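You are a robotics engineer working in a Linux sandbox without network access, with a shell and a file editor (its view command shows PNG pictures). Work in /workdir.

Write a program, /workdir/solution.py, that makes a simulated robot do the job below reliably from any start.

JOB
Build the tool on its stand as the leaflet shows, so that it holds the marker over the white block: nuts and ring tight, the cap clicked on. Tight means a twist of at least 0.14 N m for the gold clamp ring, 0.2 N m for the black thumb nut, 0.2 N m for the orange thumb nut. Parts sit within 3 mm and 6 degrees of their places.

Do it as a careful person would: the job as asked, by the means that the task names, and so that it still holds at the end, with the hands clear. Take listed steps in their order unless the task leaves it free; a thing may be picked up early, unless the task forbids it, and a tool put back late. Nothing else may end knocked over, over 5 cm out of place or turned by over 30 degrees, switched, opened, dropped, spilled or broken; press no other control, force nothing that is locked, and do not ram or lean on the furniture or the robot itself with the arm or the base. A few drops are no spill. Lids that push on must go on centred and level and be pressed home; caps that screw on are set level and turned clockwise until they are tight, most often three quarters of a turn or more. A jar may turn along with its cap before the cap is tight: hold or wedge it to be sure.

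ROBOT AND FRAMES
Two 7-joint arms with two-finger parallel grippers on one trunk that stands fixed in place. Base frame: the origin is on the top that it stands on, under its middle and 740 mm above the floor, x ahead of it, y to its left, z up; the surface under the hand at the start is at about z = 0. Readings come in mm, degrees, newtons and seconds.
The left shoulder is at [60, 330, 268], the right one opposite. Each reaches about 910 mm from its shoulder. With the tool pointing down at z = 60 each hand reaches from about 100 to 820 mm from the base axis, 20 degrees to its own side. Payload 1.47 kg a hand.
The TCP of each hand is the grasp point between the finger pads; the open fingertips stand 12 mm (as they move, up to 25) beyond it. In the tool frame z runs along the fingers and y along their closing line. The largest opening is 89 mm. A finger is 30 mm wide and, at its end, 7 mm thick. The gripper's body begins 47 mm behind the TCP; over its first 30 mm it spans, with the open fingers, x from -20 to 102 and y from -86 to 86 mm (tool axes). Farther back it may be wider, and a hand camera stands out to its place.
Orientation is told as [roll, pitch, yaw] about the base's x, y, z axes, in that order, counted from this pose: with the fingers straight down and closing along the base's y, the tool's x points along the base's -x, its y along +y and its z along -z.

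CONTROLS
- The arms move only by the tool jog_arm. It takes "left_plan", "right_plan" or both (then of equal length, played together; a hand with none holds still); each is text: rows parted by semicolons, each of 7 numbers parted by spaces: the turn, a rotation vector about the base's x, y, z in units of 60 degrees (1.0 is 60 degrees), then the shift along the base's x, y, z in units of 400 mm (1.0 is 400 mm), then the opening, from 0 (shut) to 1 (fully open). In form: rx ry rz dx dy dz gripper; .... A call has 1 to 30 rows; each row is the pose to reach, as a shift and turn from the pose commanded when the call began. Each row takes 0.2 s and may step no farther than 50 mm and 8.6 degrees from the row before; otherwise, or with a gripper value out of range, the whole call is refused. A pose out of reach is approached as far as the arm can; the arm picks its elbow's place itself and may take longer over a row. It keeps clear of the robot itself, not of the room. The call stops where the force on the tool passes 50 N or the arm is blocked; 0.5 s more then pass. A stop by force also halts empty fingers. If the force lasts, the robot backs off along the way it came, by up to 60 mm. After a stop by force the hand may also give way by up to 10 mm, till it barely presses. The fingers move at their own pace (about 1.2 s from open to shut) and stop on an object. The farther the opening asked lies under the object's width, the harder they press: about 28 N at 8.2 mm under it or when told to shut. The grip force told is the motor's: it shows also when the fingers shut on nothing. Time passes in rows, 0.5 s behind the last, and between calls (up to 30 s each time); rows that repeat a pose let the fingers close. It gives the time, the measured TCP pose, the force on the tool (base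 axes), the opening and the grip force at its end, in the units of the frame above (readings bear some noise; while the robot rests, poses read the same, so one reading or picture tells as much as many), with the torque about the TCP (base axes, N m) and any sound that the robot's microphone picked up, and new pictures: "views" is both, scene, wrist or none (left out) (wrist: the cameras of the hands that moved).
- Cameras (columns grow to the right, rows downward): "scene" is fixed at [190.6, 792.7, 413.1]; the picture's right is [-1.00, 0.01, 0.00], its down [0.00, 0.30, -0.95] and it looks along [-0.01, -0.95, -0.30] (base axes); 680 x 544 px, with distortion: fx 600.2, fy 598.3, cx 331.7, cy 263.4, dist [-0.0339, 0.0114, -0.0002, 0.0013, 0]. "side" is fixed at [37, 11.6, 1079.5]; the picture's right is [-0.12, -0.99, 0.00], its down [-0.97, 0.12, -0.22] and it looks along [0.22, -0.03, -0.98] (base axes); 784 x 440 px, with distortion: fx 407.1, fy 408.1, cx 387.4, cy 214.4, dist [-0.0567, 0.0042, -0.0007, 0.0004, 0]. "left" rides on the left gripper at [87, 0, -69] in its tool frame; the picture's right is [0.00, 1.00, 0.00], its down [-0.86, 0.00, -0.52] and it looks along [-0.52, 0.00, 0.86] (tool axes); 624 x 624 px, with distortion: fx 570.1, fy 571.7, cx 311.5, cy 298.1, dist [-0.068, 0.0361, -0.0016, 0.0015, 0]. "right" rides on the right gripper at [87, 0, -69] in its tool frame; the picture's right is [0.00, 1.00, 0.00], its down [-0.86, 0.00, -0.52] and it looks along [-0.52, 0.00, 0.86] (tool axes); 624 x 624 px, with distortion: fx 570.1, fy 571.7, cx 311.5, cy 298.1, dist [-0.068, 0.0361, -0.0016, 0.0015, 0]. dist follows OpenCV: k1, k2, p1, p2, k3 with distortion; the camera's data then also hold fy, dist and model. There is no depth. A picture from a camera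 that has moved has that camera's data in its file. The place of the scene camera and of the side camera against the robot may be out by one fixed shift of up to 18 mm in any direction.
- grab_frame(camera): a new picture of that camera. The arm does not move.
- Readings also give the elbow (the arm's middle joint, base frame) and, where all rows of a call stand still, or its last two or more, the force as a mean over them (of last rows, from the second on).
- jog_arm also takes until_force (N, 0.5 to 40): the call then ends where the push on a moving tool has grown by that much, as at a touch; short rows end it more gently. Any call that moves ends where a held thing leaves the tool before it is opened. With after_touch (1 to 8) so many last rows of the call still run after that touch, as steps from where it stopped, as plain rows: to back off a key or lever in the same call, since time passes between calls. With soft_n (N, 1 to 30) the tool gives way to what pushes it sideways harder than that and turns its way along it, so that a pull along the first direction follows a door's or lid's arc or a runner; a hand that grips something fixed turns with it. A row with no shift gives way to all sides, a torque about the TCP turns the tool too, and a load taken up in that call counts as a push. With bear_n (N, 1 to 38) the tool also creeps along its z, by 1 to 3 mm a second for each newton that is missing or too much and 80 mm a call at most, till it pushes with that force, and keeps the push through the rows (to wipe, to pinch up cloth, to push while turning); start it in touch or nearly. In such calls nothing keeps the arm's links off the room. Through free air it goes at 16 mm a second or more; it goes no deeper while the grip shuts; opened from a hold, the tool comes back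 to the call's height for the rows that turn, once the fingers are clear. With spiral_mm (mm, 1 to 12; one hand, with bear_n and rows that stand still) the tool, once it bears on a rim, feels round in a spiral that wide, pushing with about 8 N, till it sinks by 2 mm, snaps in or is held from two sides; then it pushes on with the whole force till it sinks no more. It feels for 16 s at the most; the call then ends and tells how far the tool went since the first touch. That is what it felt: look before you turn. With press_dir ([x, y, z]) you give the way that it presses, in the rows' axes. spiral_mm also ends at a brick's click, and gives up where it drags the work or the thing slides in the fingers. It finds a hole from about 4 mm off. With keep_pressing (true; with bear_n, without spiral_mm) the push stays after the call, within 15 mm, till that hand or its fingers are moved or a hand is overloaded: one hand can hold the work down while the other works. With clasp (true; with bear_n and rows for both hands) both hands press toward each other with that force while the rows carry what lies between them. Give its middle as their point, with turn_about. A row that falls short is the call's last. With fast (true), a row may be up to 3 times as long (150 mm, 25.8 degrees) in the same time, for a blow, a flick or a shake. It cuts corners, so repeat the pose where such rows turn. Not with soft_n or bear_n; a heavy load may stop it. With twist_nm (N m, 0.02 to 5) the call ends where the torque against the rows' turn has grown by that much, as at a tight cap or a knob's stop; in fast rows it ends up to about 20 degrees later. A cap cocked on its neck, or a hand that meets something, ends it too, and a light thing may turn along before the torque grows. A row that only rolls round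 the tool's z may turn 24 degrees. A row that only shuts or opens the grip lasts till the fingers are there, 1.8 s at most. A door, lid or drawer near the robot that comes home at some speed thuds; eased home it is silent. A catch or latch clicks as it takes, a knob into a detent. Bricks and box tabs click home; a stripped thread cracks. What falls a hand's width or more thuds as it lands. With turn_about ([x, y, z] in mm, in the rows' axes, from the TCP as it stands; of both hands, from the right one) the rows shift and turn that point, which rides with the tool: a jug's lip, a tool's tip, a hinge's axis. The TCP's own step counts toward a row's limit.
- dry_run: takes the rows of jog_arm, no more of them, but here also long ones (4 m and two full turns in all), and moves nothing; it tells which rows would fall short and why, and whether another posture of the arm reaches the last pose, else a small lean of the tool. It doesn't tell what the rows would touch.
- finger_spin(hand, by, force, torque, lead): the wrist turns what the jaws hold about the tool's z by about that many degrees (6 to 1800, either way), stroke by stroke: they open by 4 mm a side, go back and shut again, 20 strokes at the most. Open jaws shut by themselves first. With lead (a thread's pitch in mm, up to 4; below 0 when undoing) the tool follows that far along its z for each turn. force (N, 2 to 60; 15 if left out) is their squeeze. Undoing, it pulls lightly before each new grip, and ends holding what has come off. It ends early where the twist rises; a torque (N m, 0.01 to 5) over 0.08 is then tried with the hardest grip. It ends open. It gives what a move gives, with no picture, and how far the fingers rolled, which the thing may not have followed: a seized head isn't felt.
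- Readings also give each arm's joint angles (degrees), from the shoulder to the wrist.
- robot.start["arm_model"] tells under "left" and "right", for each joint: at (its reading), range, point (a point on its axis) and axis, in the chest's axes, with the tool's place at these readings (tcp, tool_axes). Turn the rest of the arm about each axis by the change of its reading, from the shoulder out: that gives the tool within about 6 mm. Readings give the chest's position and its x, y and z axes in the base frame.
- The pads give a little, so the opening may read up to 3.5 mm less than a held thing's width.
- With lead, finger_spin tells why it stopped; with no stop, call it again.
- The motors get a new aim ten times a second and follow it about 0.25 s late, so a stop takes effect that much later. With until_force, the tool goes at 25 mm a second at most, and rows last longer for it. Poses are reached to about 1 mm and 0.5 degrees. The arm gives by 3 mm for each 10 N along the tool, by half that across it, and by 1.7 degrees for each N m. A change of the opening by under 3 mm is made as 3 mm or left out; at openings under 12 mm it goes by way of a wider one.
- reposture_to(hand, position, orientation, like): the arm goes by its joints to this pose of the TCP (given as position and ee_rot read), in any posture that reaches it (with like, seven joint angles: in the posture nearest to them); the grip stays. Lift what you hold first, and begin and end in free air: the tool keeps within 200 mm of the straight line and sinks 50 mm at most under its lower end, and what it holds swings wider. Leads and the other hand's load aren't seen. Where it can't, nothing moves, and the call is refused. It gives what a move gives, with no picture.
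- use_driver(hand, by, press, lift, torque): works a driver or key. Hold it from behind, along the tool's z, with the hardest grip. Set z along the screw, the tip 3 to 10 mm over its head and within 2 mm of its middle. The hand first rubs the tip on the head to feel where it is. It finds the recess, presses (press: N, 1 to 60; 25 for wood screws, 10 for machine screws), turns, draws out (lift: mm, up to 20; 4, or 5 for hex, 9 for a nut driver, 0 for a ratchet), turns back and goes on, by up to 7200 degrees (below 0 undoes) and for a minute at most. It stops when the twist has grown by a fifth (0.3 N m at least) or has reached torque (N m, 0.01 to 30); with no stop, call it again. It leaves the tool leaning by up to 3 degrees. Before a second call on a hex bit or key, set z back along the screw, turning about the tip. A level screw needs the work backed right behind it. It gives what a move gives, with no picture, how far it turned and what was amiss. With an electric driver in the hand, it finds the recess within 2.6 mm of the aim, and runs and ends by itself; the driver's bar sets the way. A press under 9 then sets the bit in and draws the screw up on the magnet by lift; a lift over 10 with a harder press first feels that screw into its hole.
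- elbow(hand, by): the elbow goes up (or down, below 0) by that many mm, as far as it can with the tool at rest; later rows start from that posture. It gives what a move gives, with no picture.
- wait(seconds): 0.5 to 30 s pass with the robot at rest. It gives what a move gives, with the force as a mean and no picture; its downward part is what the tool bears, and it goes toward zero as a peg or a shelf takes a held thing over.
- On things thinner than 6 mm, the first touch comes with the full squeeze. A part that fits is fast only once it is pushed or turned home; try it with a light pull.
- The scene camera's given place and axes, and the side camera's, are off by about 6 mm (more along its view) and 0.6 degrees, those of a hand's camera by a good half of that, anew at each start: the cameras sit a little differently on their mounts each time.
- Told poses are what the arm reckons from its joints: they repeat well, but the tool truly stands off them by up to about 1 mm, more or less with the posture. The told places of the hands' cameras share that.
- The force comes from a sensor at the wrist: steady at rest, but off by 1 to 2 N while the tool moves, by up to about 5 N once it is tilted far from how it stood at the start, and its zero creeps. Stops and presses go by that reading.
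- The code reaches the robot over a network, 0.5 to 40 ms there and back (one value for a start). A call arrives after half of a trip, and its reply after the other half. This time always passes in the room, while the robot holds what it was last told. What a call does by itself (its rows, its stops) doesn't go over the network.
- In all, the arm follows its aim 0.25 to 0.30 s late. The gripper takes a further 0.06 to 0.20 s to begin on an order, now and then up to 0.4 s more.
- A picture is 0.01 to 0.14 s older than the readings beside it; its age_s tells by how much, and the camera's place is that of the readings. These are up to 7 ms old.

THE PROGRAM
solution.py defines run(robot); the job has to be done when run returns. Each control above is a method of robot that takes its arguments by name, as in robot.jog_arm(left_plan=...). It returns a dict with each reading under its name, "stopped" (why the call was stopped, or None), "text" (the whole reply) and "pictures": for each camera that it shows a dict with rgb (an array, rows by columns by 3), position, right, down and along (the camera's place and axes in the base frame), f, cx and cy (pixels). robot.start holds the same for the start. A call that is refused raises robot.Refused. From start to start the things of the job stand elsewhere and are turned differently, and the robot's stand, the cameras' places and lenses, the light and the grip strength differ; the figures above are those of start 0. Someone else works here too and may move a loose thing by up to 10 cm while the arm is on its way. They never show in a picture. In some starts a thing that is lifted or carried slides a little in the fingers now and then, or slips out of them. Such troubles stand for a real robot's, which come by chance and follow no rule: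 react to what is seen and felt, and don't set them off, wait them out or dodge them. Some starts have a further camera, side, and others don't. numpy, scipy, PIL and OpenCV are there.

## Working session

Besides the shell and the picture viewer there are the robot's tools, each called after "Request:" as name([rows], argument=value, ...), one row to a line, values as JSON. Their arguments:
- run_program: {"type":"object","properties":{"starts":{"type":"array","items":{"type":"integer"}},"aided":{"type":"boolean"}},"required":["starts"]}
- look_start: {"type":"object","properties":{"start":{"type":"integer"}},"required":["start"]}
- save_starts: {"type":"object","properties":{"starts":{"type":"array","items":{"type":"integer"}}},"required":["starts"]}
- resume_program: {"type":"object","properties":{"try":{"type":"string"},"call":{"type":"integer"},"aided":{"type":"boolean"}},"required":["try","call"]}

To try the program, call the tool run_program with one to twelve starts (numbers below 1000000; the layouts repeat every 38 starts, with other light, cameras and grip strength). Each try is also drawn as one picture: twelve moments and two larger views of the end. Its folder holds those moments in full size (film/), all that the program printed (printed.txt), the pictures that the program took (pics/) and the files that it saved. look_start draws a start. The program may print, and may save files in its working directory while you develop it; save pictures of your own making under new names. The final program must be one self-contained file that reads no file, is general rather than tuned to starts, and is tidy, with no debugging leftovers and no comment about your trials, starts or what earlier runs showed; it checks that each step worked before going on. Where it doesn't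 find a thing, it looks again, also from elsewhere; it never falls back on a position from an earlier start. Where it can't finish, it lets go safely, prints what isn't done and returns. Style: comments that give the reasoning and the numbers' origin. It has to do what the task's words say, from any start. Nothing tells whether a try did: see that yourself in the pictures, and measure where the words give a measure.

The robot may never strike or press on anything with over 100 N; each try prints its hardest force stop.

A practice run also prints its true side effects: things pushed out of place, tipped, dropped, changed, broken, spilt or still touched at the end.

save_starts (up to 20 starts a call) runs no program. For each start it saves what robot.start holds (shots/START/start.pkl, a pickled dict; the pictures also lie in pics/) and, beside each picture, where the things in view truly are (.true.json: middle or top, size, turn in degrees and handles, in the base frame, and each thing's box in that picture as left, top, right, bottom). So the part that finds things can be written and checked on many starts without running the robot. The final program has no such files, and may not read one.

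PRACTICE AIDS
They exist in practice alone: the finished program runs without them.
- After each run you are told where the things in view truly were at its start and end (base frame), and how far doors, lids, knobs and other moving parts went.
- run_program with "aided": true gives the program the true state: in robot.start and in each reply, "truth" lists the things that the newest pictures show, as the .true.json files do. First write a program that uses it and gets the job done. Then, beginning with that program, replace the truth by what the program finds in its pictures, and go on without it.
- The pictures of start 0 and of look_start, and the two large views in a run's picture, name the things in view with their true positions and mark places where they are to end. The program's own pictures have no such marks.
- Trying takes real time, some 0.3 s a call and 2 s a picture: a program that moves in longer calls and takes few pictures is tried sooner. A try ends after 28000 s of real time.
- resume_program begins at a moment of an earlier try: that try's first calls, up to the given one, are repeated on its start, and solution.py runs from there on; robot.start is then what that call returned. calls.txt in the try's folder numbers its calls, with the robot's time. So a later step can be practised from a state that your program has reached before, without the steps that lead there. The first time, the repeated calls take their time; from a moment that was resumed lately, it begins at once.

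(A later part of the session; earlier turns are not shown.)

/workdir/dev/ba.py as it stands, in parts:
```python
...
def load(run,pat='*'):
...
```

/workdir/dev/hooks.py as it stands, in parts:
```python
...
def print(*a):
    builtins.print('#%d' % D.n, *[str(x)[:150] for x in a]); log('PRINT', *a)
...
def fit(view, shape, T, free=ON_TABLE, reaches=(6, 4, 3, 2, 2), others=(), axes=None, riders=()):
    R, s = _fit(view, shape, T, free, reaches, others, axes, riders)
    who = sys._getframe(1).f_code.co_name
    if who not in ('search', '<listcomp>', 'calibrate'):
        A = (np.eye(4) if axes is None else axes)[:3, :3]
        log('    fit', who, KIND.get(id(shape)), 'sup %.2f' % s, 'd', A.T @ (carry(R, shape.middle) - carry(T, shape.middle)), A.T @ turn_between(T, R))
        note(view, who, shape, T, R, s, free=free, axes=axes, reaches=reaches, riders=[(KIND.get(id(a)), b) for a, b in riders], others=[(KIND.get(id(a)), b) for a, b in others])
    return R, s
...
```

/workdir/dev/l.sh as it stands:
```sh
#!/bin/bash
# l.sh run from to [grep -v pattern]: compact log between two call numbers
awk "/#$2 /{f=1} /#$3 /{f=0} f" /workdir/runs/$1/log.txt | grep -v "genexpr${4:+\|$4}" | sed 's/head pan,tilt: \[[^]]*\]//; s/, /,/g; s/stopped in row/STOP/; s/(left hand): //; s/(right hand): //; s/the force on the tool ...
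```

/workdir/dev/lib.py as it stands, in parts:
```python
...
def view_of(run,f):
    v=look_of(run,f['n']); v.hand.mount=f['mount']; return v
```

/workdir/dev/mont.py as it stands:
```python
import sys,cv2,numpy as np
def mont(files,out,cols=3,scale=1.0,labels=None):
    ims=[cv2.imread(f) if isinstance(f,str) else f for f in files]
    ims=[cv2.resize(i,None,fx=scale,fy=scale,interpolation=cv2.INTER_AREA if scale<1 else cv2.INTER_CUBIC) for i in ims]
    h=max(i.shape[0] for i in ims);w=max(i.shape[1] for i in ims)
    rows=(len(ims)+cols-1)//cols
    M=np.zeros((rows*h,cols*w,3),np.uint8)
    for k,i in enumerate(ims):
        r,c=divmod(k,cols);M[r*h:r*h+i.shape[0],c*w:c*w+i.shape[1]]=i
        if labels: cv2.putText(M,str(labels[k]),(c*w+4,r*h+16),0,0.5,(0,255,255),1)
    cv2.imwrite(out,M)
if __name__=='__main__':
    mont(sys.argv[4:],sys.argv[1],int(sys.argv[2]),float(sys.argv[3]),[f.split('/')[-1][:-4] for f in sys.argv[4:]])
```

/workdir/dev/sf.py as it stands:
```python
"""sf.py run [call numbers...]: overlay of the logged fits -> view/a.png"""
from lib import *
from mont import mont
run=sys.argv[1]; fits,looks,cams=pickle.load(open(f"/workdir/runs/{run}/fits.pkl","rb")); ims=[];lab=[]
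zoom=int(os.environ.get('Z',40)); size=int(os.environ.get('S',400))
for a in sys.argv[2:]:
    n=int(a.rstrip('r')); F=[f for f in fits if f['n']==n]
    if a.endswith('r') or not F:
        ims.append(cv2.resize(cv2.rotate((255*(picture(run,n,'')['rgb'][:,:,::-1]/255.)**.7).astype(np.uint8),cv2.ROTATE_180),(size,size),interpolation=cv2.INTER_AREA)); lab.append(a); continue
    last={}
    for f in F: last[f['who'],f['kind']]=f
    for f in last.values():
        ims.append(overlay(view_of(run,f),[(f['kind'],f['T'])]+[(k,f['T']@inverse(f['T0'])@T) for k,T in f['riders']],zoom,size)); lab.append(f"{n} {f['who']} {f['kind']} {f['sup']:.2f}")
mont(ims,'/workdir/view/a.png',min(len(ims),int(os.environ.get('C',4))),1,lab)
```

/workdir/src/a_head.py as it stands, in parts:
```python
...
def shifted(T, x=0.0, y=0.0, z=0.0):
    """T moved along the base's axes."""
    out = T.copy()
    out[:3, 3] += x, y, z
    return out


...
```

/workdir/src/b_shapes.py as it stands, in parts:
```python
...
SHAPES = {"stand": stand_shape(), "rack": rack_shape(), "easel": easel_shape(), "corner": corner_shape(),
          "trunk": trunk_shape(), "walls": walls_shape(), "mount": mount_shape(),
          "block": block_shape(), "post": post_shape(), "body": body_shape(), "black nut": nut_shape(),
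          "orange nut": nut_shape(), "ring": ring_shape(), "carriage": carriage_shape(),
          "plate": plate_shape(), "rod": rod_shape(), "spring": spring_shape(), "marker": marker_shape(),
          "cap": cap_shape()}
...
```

```bash
cd /workdir && Q=1 W=150 dev/l.sh 046_start54 121 160 "look\|measure_work" | head -75; S=520 C=3 python dev/sf.py 046_start54 131r 134r 137r
```

```text
  #121 t260/622 rep r 1  [457.3,-252.4,322.6] [-0.1,-0.4,-125.0] F [-0.3,-0.6,0.1] w 32.5 0.0 q 10,-14,1,116,0,78,-44 head pan,tilt: [-20.3,63.1]
  #122 t262/624 rep r 1  [337.3,-537.8,397.7] [0.0,-0.3,-160.2] F [0.0,-0.5,-0.4] w 32.5 0.0 q -38,-24,1,112,0,92,-57 head pan,tilt: [-20.3,63.1]
  #123 t264/625 rep r 1  [83.9,-597.9,459.8] [-0.1,0.3,165.1] F [0.1,-0.4,0.3] w 32.5 0.0 q -81,-33,-2,108,-1,105,-68 head pan,tilt: [-20.3,63.1]
  #124 t266/626 jog l 2  [84.0,599.0,459.9] [-0.2,0.0,-165.0] F [0.1,0.1,0.4] w 41.2 0.1 q -81,-33,-2,108,-1,105,-68 head pan,tilt: [-20.3,63.1]
  #125 t268/628 rep l 1  [327.6,545.0,328.7] [-0.2,-0.3,128.3] F [-0.2,0.0,0.3] w 41.2 0.0 q -35,-27,-2,126,-2,81,-89 head pan,tilt: [-20.3,63.1]
  #126 t270/629 rep l 1  [412.7,290.8,188.1] [0.0,0.0,62.0] F [-0.4,0.1,0.1] w 41.2 0.0 q 6,-20,0,144,0,56,-112 head pan,tilt: [-20.3,63.1]
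    fit relocate post sup 0.83 d [ 0.14 -0.06  0.  ] [ 0.   -0.   -0.35]
  #128 t271/631 jog l 4  [412.4,291.6,104.7] [-0.1,0.1,62.2] F [0.4,-0.7,0.4] w 41.2 0.1 q 6,-10,0,150,0,40,-112 head pan,tilt: [-20.3,63.1]
    fit relocate post sup 0.85 d [-0.17  0.44  0.  ] [-0.   -0.   -0.06]
  #130 t272/633 jog l 2  [412.4,291.6,105.0] [-0.2,0.1,62.2] F [0.1,-0.3,0.5] w 41.2 0.0 q 6,-10,0,150,0,40,-112 head pan,tilt: [-20.3,63.1]
  #131 t274/635 jog l 8 {'until_force': 8} [412.0,291.5,73.6] [-0.1,0.1,61.7] F [0.0,-0.4,0.1] w 41.2 0.1 q 6,-5,-0,152,0,33,-112 head pan,tilt: [-20.
  #132 t276/637 jog l 2  [412.1,291.5,73.8] [-0.1,0.1,61.7] F [-0.1,-0.3,0.3] w 24.8 27.7 q 6,-5,-0,152,0,33,-112 head pan,tilt: [-20.3,63.1]
    fit take post sup 0.87 d [-0.23 -0.08  0.  ] [ 0.   -0.   -0.21]
    fit take post sup 0.88 d [-0.03 -0.02 -0.01] [ 0.05 -0.07  0.06]
  #134 t279/640 jog l 6  [412.8,291.4,188.0] [-0.1,0.1,61.7] F [-0.1,-0.2,-0.1] w 25.2 27.4 q 7,-20,-0,144,0,56,-112 head pan,tilt: [-20.3,63.1]
 > install post
  #135 t281/642 rep l 1  [290.2,-5.5,220.6] [-0.2,0.1,90.1] F [0.2,0.2,-0.4] w 25.2 27.8 q 54,-12,2,130,0,61,-34 head pan,tilt: [-20.3,63.1]
    fit measure_hold post sup 0.27 d [-0.03  0.6  -0.  ] [-0.55 -0.24  0.44]
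 > lower post
  #137 t282/645 jog l 2  [291.7,-8.8,202.1] [-0.6,0.5,90.2] F [-0.5,0.4,18.8] w 25.2 28.0 q 53,-10,2,132,0,57,-34 head pan,tilt: [-20.3,63.1]
  #138 t284/646 jog l 18 {'until_force': 6} [291.5,-9.3,201.5] [-0.3,0.2,89.8] F [0.0,-0.1,-0.2] w 25.2 27.8 q 53,-10,2,132,0,57,-35 head pan,tilt: [-
    fit measure_hold post sup 0.14 d [-0.21  0.94 -0.  ] [-0.18 -0.29  0.71]
  #140 t285/649 jog l 4 {'bear_n': 10,'soft_n': 2} [291.7,-9.5,201.3] [-0.3,0.3,89.8] F [-1.3,1.2,10.0] w 25.2 27.4 q 53,-10,3,132,0,57,-35 head pan,t
  #141 t286/649 jog l 2  [291.2,-7.4,203.4] [0.1,0.2,89.8] F [-0.1,-0.3,-0.6] w 25.2 27.6 q 53,-10,2,132,1,58,-35 head pan,tilt: [-20.3,63.1]
  #142 t287/650 jog l 18 {'until_force': 6} [291.8,-8.2,201.6] [0.0,0.1,90.0] F [0.4,-0.6,0.7] w 25.2 27.9 q 53,-10,3,132,1,58,-35 head pan,tilt: [-20
    fit measure_hold post sup 0.16 d [-0.31  0.96 -0.  ] [-0.17 -0.48  0.59]
  #144 t289/653 jog l 4 {'bear_n': 10,'soft_n': 2} [292.1,-9.1,201.5] [0.1,-0.1,90.1] F [-1.1,-0.7,8.7] w 25.2 27.7 q 53,-9,3,132,1,58,-35 head pan,ti
  #145 t290/654 jog l 2  [291.3,-7.7,203.2] [0.1,-0.3,90.0] F [0.0,-0.2,-0.5] w 25.2 27.9 q 53,-10,3,132,0,58,-35 head pan,tilt: [-20.3,63.1]
  #146 t291/655 jog l 18 {'until_force': 6} [291.2,-8.4,201.5] [0.1,-0.2,90.0] F [-0.2,-0.7,0.9] w 25.2 28.2 q 53,-10,3,132,0,58,-35 head pan,tilt: [-
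    fit measure_hold post sup 0.19 d [-0.23  0.96 -0.  ] [-0.18  0.04  0.78]
  #148 t292/658 jog l 4 {'bear_n': 10,'soft_n': 2} [291.6,-8.8,201.4] [0.0,-0.2,90.0] F [-0.7,0.9,9.2] w 25.2 27.9 q 53,-9,3,132,0,58,-35 head pan,til
  #149 t293/659 jog l 2  [291.0,-7.4,203.2] [0.1,-0.2,90.0] F [0.3,-0.3,-0.3] w 25.2 27.5 q 53,-10,3,132,0,58,-35 head pan,tilt: [-20.3,63.1]
  #150 t294/660 jog l 18 {'until_force': 6} [291.5,-8.0,201.6] [0.1,-0.2,90.0] F [0.1,-0.2,0.6] w 25.2 27.9 q 52,-10,3,132,0,58,-35 head pan,tilt: [-2
    fit measure_hold post sup 0.17 d [-0.25  0.95  0.  ] [-0.17 -0.28  0.78]
  #152 t296/663 jog l 4 {'bear_n': 10,'soft_n': 2} [292.3,-8.6,201.4] [0.0,-0.2,90.0] F [-1.1,1.4,10.3] w 25.2 27.7 q 52,-9,3,132,0,58,-35 head pan,ti
  #153 t297/664 jog l 2  [291.0,-7.0,203.5] [0.1,-0.2,90.0] F [-0.1,-0.3,-0.2] w 25.2 28.1 q 52,-10,3,132,0,58,-35 head pan,tilt: [-20.3,63.1]
  #154 t298/665 jog l 18 {'until_force': 6} [290.8,-7.6,201.8] [0.0,-0.1,90.0] F [0.1,-0.6,0.5] w 25.2 28.2 q 52,-10,3,132,0,58,-35 head pan,tilt: [-2
    fit measure_hold post sup 0.17 d [-0.13  0.98  0.  ] [-0.2  -0.36  0.66]
  #156 t299/668 jog l 4 {'bear_n': 10,'soft_n': 2} [291.4,-8.2,201.6] [0.0,0.0,90.0] F [-1.3,0.5,8.6] w 25.2 28.2 q 52,-10,3,132,1,58,-35 head pan,til
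PRINT the post does not go in
 > recover
  #157 t300/669 jog l 2  [290.6,-6.9,219.3] [0.0,-0.2,90.0] F [0.2,0.1,-0.4] w 25.2 27.9 q 52,-11,3,130,1,61,-35 head pan,tilt: [-20.3,63.1]
 > set_down
  #158 t303/672 rep l 1  [412.9,292.0,188.3] [-0.1,0.1,62.0] F [-0.3,-0.3,-0.6] w 25.2 27.8 q 7,-20,-1,144,-0,56,-112 head pan,tilt: [-20.3,63.1]
    fit measure_hold post sup 0.14 d [-0.51  0.42 -0.  ] [-0.24  0.03  0.79]Traceback (most recent call last):
  File "/workdir/dev/sf.py", line 9, in <module>
    ims.append(cv2.resize(cv2.rotate((255*(picture(run,n,'')['rgb'][:,:,::-1]/255.)**.7).astype(np.uint8),cv2.ROTATE_180),(size,size),interpolation=cv2.INTER_AREA)); lab.append(a); continue
                                           ~~~~~~~^^^^^^^^^^
  File "/workdir/dev/lib.py", line 39, in picture
    f=sorted(glob.glob(f'/workdir/runs/{run}/pics/*.json'),key=lambda f:int(os.path.basename(f).split('_')[0]))[looks.index(n)-len(looks)][:-5]
                                                                                                                ~~~~~~~~~~~^^^
ValueError: 131 is not in list
```

```bash
cd /workdir && cat dev/lib.py | sed -n 25,70p; cat > dev/t49.py <<'E'
"""measure_hold with larger slides, on all logged holds"""
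from lib import *
import re
rows=[]
for f in sorted(glob.glob('/workdir/runs/04[1-9]_start*/fits.pkl')):
    run=f.split('/')[-2]
    try: fits,looks,cams=pickle.load(open(f,'rb'))
    except Exception: continue
    F=[x for x in fits if x['who']=='measure_hold']
    for x in F:
        if x['sup']>float(sys.argv[1]): continue
        try: v=view_of(run,x)
        except Exception as e: print('skip',e); continue
        shape=SHAPES[x['kind']]
        R=[fit(v,shape,shifted(x['T0'],z=-s),(0.03,0.03,3,0.03,0.03,0.03)) for s in range(0,28,3)]
        print(run,x['n'],x['kind'],'%.2f'%x['sup'],' '.join('%.0f:%.2f'%((x['T0']-T)[2,3],s) for T,s in R),flush=True)
E
cd dev; timeout 500 python t49.py 0.6 | awk '{k=$1" "$3; c[k]++; if (c[k]<=2) print}'
```

```text
    else: lo=np.zeros(2); hi=view.size
    z=size/max(hi-lo); im=cv2.warpAffine(im,np.array([[z,0,-z*lo[0]],[0,z,-z*lo[1]]]),(size,size),flags=cv2.INTER_CUBIC)
    for k,p in enumerate(P):
        for u in (p-lo)*z: cv2.circle(im,(int(u[0]*16),int(u[1]*16)),12,[(0,0,255),(0,255,0),(255,0,255),(0,255,255)][k%4],-1,cv2.LINE_AA,4)
    return cv2.rotate(im,cv2.ROTATE_180) if rot else im
NAMES={'block mount':'mount','white sample block':'block','profile post':'post','tool body':'body','marker carriage':'carriage','green spring plate':'plate','black thumb nut':'black nut','orange thumb nut':'orange nut','gold clamp ring':'ring','guide rod':'rod','coil spring':'spring','tracing marker':'marker','red pen cap':'cap'}
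def truth(i):
    T={}
    for c in ['side','scene','left','right']:
        for t in json.load(open(f'/workdir/shots/{i%38}/pics/000_{c}.true.json'))['things']:
            T[(t['name'],tuple(t['centre']))]=(NAMES[t['name']],np.array(t['centre']),t['yaw'])
    return list(T.values())
def picture(run,n,side):
    looks=pickle.load(open(f'/workdir/runs/{run}/fits.pkl','rb'))[1]
    f=sorted(glob.glob(f'/workdir/runs/{run}/pics/*.json'),key=lambda f:int(os.path.basename(f).split('_')[0]))[looks.index(n)-len(looks)][:-5]
    p=json.load(open(f+'.json')); p['rgb']=cv2.imread(f+'.png')[:,:,::-1].copy(); return p
def view_of(run,f):
    v=look_of(run,f['n']); v.hand.mount=f['mount']; return v
041_start28 544 marker 0.58 -0:0.47 3:0.38 5:0.33 9:0.28 12:0.27 15:0.27 18:0.26 21:0.23 25:0.32 27:0.27
041_start28 547 marker 0.44 0:0.42 3:0.28 5:0.31 9:0.30 12:0.29 15:0.24 17:0.23 21:0.21 25:0.26 27:0.22
041_start28 607 ring 0.45 -0:0.46 3:0.16 7:0.10 9:0.24 11:0.18 16:0.16 18:0.16 20:0.20 24:0.13 27:0.15
041_start28 611 ring 0.49 -0:0.48 3:0.17 6:0.08 9:0.22 11:0.17 15:0.13 18:0.19 21:0.18 24:0.11 27:0.16
041_start30 52 mount 0.60 0:0.60 2:0.19 4:0.31 9:0.27 12:0.12 15:0.17 18:0.14 21:0.10 24:0.10 27:0.12
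041_start30 55 mount 0.59 -0:0.58 3:0.21 4:0.31 9:0.27 12:0.10 15:0.14 18:0.14 21:0.08 24:0.12 28:0.13
041_start30 81 block 0.59 -0:0.58 2:0.29 6:0.14 8:0.20 12:0.16 15:0.14 18:0.10 21:0.07 24:0.10 27:0.12
041_start30 628 marker 0.55 0:0.55 4:0.34 5:0.29 8:0.23 12:0.24 15:0.21 19:0.17 22:0.19 25:0.32 27:0.23
041_start30 722 cap 0.57 0:0.55 2:0.23 7:0.16 8:0.16 11:0.14 16:0.22 19:0.26 21:0.20 24:0.18 28:0.13
041_start30 725 cap 0.50 -0:0.55 4:0.21 6:0.21 9:0.21 12:0.16 15:0.19 18:0.23 21:0.22 22:0.18 26:0.22
041_start31 81 block 0.58 -0:0.48 2:0.33 6:0.13 9:0.23 11:0.21 15:0.13 18:0.10 21:0.14 23:0.13 26:0.15
041_start31 736 marker 0.55 0:0.56 4:0.32 5:0.29 8:0.22 12:0.27 15:0.22 18:0.22 21:0.22 25:0.24 26:0.22
041_start31 739 marker 0.34 -0:0.33 3:0.19 6:0.19 9:0.15 12:0.17 15:0.18 18:0.14 20:0.13 25:0.15 26:0.17
041_start31 785 ring 0.50 0:0.37 3:0.15 7:0.09 9:0.22 11:0.17 15:0.19 17:0.14 20:0.13 25:0.14 26:0.11
041_start33 68 mount 0.60 0:0.53 3:0.21 6:0.15 9:0.19 12:0.05 14:0.12 18:0.10 21:0.08 24:0.09 28:0.16
041_start33 86 mount 0.47 0:0.44 3:0.19 6:0.14 9:0.22 12:0.11 15:0.11 18:0.12 20:0.09 24:0.08 27:0.09
041_start33 220 block 0.58 -0:0.58 3:0.17 4:0.16 9:0.11 12:0.11 15:0.10 17:0.13 21:0.08 24:0.09 27:0.08
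041_start33 223 block 0.54 -0:0.54 3:0.23 4:0.15 9:0.10 12:0.06 15:0.07 18:0.08 21:0.06 24:0.05 27:0.08
041_start33 919 marker 0.58 -0:0.52 4:0.34 5:0.28 8:0.23 12:0.21 15:0.20 18:0.21 21:0.17 25:0.27 27:0.21
041_start33 922 marker 0.49 -0:0.46 2:0.41 6:0.32 9:0.31 12:0.24 15:0.26 18:0.22 21:0.26 25:0.31 27:0.25
041_start33 1015 cap 0.53 -0:0.57 3:0.25 6:0.23 8:0.20 11:0.21 15:0.25 18:0.27 21:0.28 24:0.25 27:0.20
041_start33 1018 cap 0.54 -0:0.28 3:0.16 6:0.15 9:0.11 12:0.14 15:0.16 18:0.21 23:0.21 24:0.25 27:0.20
041_start35 80 block 0.58 -0:0.56 2:0.43 5:0.13 8:0.12 12:0.15 15:0.14 18:0.10 21:0.13 24:0.10 26:0.10
041_start36 60 mount 0.52 0:0.52 2:0.18 5:0.24 9:0.19 13:0.10 15:0.09 18:0.05 21:0.05 24:0.09 28:0.07
041_start36 63 mount 0.52 0:0.48 3:0.18 5:0.27 9:0.20 13:0.13 15:0.13 18:0.09 21:0.06 24:0.11 27:0.11
041_start36 94 block 0.59 -0:0.61 2:0.36 6:0.15 8:0.21 12:0.07 15:0.08 18:0.09 21:0.07 24:0.07 26:0.05
041_start36 707 marker 0.58 -0:0.45 2:0.40 6:0.26 9:0.21 13:0.19 16:0.23 19:0.22 22:0.21 25:0.24 28:0.20
041_start36 798 cap 0.51 -0:0.55 2:0.20 6:0.25 9:0.26 12:0.26 15:0.27 19:0.30 22:0.27 25:0.26 27:0.24
041_start37 61 mount 0.51 -0:0.36 3:0.24 6:0.15 9:0.19 12:0.16 15:0.14 18:0.16 21:0.11 24:0.13 27:0.13
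041_start37 645 marker 0.58 -0:0.57 4:0.45 5:0.38 9:0.32 11:0.29 15:0.29 18:0.24 22:0.25 25:0.34 27:0.25
041_start37 731 cap 0.59 0:0.53 3:0.13 6:0.13 10:0.18 11:0.16 15:0.17 18:0.18 21:0.22 23:0.18 27:0.21
042_start39 107 block 0.60 -0:0.61 3:0.23 4:0.16 9:0.09 12:0.08 15:0.12 18:0.15 20:0.16 24:0.19 27:0.12
042_start39 611 marker 0.56 0:0.48 3:0.45 6:0.39 8:0.35 12:0.32 15:0.27 18:0.27 21:0.23 25:0.32 27:0.27
042_start39 614 marker 0.40 -0:0.39 2:0.36 6:0.30 9:0.27 12:0.25 15:0.22 19:0.24 20:0.25 24:0.30 27:0.23
042_start40 160 body 0.51 -0:0.61 -0:0.64 1:0.64 7:0.17 11:0.17 16:0.17 18:0.25 18:0.25 23:0.13 24:0.15
042_start40 651 marker 0.53 -0:0.47 3:0.41 6:0.29 9:0.24 12:0.26 14:0.25 18:0.23 22:0.19 25:0.31 27:0.22
042_start40 654 marker 0.44 -0:0.43 2:0.32 6:0.31 9:0.35 13:0.29 15:0.29 18:0.26 22:0.26 25:0.27 27:0.24
042_start42 719 marker 0.56 -0:0.50 3:0.48 5:0.40 8:0.40 11:0.33 14:0.31 18:0.30 21:0.27 25:0.39 27:0.29
042_start42 722 marker 0.43 -0:0.41 2:0.38 6:0.30 9:0.29 12:0.27 15:0.26 18:0.26 22:0.30 23:0.29 27:0.26
042_start43 634 marker 0.59 -0:0.55 2:0.38 5:0.42 9:0.36 12:0.32 15:0.27 18:0.25 21:0.23 25:0.30 27:0.24
042_start43 731 cap 0.59 -0:0.49 3:0.23 7:0.20 9:0.22 12:0.18 15:0.16 18:0.18 22:0.22 23:0.24 27:0.23
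042_start44 631 carriage 0.32 0:0.29 3:0.22 7:0.21 10:0.17 13:0.14 15:0.13 18:0.06 21:0.05 25:0.05 26:0.03
042_start44 652 carriage 0.44 0:0.38 3:0.22 7:0.21 9:0.17 11:0.17 15:0.15 17:0.14 21:0.13 26:0.21 26:0.23
042_start44 796 marker 0.59 -0:0.58 4:0.38 6:0.28 9:0.23 12:0.24 15:0.24 18:0.23 21:0.20 25:0.32 27:0.26
042_start44 799 marker 0.35 0:0.34 2:0.25 6:0.20 9:0.20 13:0.22 15:0.21 18:0.19 21:0.18 25:0.22 28:0.19
042_start46 639 marker 0.60 -0:0.58 4:0.42 5:0.35 8:0.28 11:0.29 15:0.21 19:0.21 20:0.20 25:0.27 27:0.18
042_start46 642 marker 0.45 0:0.43 3:0.28 6:0.23 9:0.24 12:0.20 15:0.17 19:0.20 21:0.16 25:0.25 29:0.20
042_start47 664 marker 0.55 -0:0.58 3:0.45 6:0.41 8:0.39 12:0.35 14:0.30 18:0.30 21:0.25 25:0.34 27:0.25
042_start47 667 marker 0.39 0:0.39 2:0.32 6:0.28 8:0.23 12:0.20 15:0.21 19:0.21 20:0.23 24:0.28 27:0.17
042_start67 617 marker 0.48 -0:0.41 3:0.35 6:0.30 9:0.27 12:0.27 15:0.26 18:0.26 21:0.25 25:0.38 27:0.30
042_start70 654 marker 0.53 -0:0.53 4:0.48 5:0.40 8:0.33 12:0.30 15:0.27 19:0.24 23:0.29 24:0.29 26:0.24
042_start70 657 marker 0.46 -0:0.44 2:0.44 6:0.37 9:0.32 12:0.31 15:0.28 19:0.23 22:0.23 24:0.25 27:0.19
042_start73 73 block 0.59 -0:0.50 1:0.49 6:0.20 8:0.20 12:0.06 15:0.08 17:0.07 21:0.08 23:0.07 27:0.06
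042_start73 481 carriage 0.53 0:0.53 2:0.28 6:0.24 10:0.16 13:0.16 15:0.09 18:0.09 21:0.10 24:0.05 28:0.10
042_start73 655 marker 0.47 -0:0.48 2:0.30 5:0.31 9:0.22 12:0.23 15:0.24 18:0.22 21:0.20 25:0.26 27:0.22
042_start73 658 marker 0.41 0:0.29 2:0.23 6:0.22 9:0.18 12:0.17 15:0.16 18:0.17 21:0.18 25:0.22 27:0.21
042_start73 757 cap 0.54 0:0.51 2:0.18 6:0.19 9:0.19 12:0.16 15:0.19 18:0.18 22:0.17 24:0.18 27:0.19
043_start28 233 block 0.53 0:0.59 2:0.28 4:0.21 8:0.04 11:0.05 14:0.02 19:0.01 21:0.02 24:0.02 27:0.04
043_start5 352 block 0.55 0:0.57 3:0.15 6:0.08 9:0.11 12:0.11 15:0.10 18:0.20 21:0.23 24:0.11 27:0.20
043_start5 450 mount 0.57 -0:0.57 0:0.56 5:0.43 11:0.41 11:0.41 15:0.42 16:0.41 19:0.31 22:0.32 22:0.31
043_start5 503 mount 0.56 0:0.56 4:0.29 6:0.16 9:0.27 12:0.08 15:0.11 18:0.12 21:0.12 24:0.13 28:0.18
046_start48 102 block 0.60 0:0.56 2:0.28 7:0.26 8:0.23 11:0.05 15:0.08 18:0.07 21:0.06 24:0.07 26:0.10
046_start48 567 marker 0.54 -0:0.53 4:0.41 6:0.36 8:0.31 12:0.25 15:0.20 18:0.18 22:0.18 25:0.27 27:0.18
046_start49 642 marker 0.55 -0:0.59 2:0.40 6:0.35 8:0.28 12:0.24 15:0.20 18:0.21 21:0.22 25:0.23 27:0.21
046_start49 645 marker 0.44 -0:0.35 2:0.32 5:0.29 8:0.29 12:0.23 15:0.23 18:0.25 21:0.26 25:0.26 28:0.21
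046_start50 164 post 0.42 -0:0.42 3:0.36 7:0.35 9:0.35 12:0.35 14:0.37 17:0.38 21:0.37 24:0.49 28:0.34
046_start50 167 post 0.38 -0:0.25 3:0.24 7:0.31 9:0.25 12:0.27 16:0.35 17:0.35 20:0.21 24:0.21 27:0.22
046_start50 213 body 0.53 -1:0.26 3:0.19 6:0.21 9:0.28 12:0.23 15:0.11 18:0.21 21:0.21 23:0.25 27:0.16
046_start50 778 marker 0.57 -0:0.45 2:0.37 5:0.39 9:0.30 12:0.24 15:0.27 18:0.23 21:0.23 25:0.31 27:0.30
046_start50 870 cap 0.58 0:0.56 0:0.56 8:0.11 8:0.13 11:0.17 15:0.12 18:0.15 21:0.16 25:0.14 26:0.14
046_start51 94 block 0.52 -0:0.66 2:0.36 7:0.21 9:0.30 12:0.20 15:0.21 16:0.22 21:0.15 24:0.17 26:0.14
046_start51 103 block 0.51 -0:0.67 2:0.37 7:0.23 9:0.28 11:0.26 15:0.23 17:0.19 21:0.17 24:0.15 28:0.13
046_start51 771 marker 0.57 0:0.56 2:0.37 5:0.37 9:0.33 12:0.27 15:0.30 18:0.26 21:0.21 25:0.28 28:0.24
046_start52 63 mount 0.47 0:0.43 2:0.33 5:0.36 10:0.27 12:0.14 15:0.16 18:0.17 21:0.16 25:0.18 27:0.17
046_start52 66 mount 0.43 0:0.44 3:0.29 5:0.40 10:0.29 12:0.14 15:0.19 18:0.19 21:0.15 25:0.20 27:0.17
046_start52 729 marker 0.49 -0:0.51 3:0.42 6:0.34 10:0.29 12:0.31 14:0.32 18:0.24 22:0.26 24:0.32 27:0.30
046_start52 822 cap 0.54 -0:0.46 4:0.23 7:0.22 9:0.22 13:0.24 15:0.25 19:0.30 22:0.28 25:0.27 27:0.25
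046_start52 825 cap 0.54 0:0.52 2:0.27 6:0.25 10:0.30 12:0.27 16:0.32 17:0.28 22:0.31 25:0.21 27:0.22
046_start54 136 post 0.27 -0:0.16 3:0.15 7:0.19 8:0.18 13:0.16 17:0.47 17:0.47 22:0.17 25:0.16 27:0.14
046_start54 139 post 0.14 0:0.12 3:0.12 6:0.12 10:0.16 11:0.16 16:0.14 19:0.23 21:0.25 25:0.12 27:0.13
046_start54 679 marker 0.54 -0:0.49 3:0.40 5:0.33 9:0.25 12:0.21 15:0.22 18:0.21 21:0.22 25:0.30 27:0.22
046_start54 702 ring 0.25 0:0.19 3:0.73 6:0.20 11:0.21 12:0.17 14:0.24 19:0.23 22:0.20 24:0.13 27:0.18
046_start54 705 ring 0.54 0:0.21 3:0.59 6:0.18 9:0.12 12:0.24 14:0.22 18:0.23 21:0.20 24:0.26 26:0.23
046_start55 677 marker 0.59 -0:0.54 4:0.47 7:0.35 8:0.33 12:0.26 15:0.23 18:0.22 22:0.27 23:0.27 27:0.20
046_start55 680 marker 0.37 -0:0.36 3:0.30 6:0.30 9:0.26 12:0.24 15:0.25 17:0.27 22:0.30 24:0.25 28:0.24
046_start55 707 ring 0.32 -0:0.22 2:0.17 6:0.19 8:0.17 12:0.11 15:0.14 17:0.17 22:0.07 25:0.10 26:0.12
046_start56 196 black nut 0.33 0:0.32 3:0.20 6:0.13 9:0.12 13:0.16 13:0.16 17:0.11 21:0.11 24:0.09 27:0.08
046_start56 604 marker 0.53 -1:0.54 3:0.39 6:0.31 9:0.30 11:0.28 14:0.22 18:0.22 21:0.18 25:0.28 27:0.22
046_start56 691 cap 0.60 0:0.52 2:0.16 6:0.17 10:0.21 11:0.21 16:0.20 18:0.19 20:0.24 24:0.24 27:0.27
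046_start57 684 marker 0.55 -0:0.55 4:0.42 6:0.37 8:0.35 12:0.33 14:0.26 17:0.24 20:0.23 25:0.25 27:0.24
046_start57 687 marker 0.46 0:0.45 4:0.33 6:0.27 9:0.25 12:0.24 16:0.23 17:0.21 21:0.17 25:0.27 27:0.24
046_start57 773 cap 0.58 0:0.50 4:0.13 7:0.15 9:0.17 12:0.20 15:0.23 19:0.23 20:0.24 24:0.26 26:0.24
046_start80 699 marker 0.55 -0:0.56 4:0.47 6:0.35 8:0.32 12:0.27 14:0.24 17:0.23 21:0.21 25:0.27 27:0.25
046_start80 702 marker 0.40 -0:0.37 3:0.28 7:0.25 9:0.24 12:0.23 15:0.22 17:0.22 22:0.22 25:0.30 27:0.25
046_start80 802 cap 0.59 0:0.60 4:0.27 7:0.26 9:0.25 11:0.27 16:0.32 19:0.38 20:0.37 24:0.29 27:0.29
046_start82 656 marker 0.55 -0:0.48 3:0.41 6:0.30 8:0.28 12:0.27 15:0.24 18:0.21 22:0.21 25:0.31 27:0.22
046_start91 680 marker 0.57 0:0.51 3:0.41 5:0.34 8:0.31 12:0.26 15:0.26 18:0.26 22:0.23 25:0.34 27:0.24
046_start91 683 marker 0.49 -0:0.46 3:0.34 5:0.36 9:0.33 12:0.35 15:0.33 18:0.39 20:0.33 25:0.38 27:0.30
```

```bash
cd /workdir; ls; ls runs | tail -5; wc -l src/*; cat dev/build.sh
```

```text
dev
pics
runs
shots
solution.py
src
src_v1
start0
view
046_start56
046_start57
046_start80
046_start82
046_start91
   131 src/a_head.py
   360 src/b_shapes.py
   356 src/c_vision.py
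   202 src/c_wander.py
   109 src/d_arm.py
   401 src/e_hand.py
   224 src/f_survey.py
   136 src/f_tfind.py
   294 src/g_plan.py
   379 src/h_job.py
   124 src/i_run.py
  2716 total
#!/bin/bash
cd /workdir; cat src/[a-y]_*.py "$@" > solution.py; python -c "import ast;ast.parse(open('/workdir/solution.py').read())"; wc -l solution.py
```

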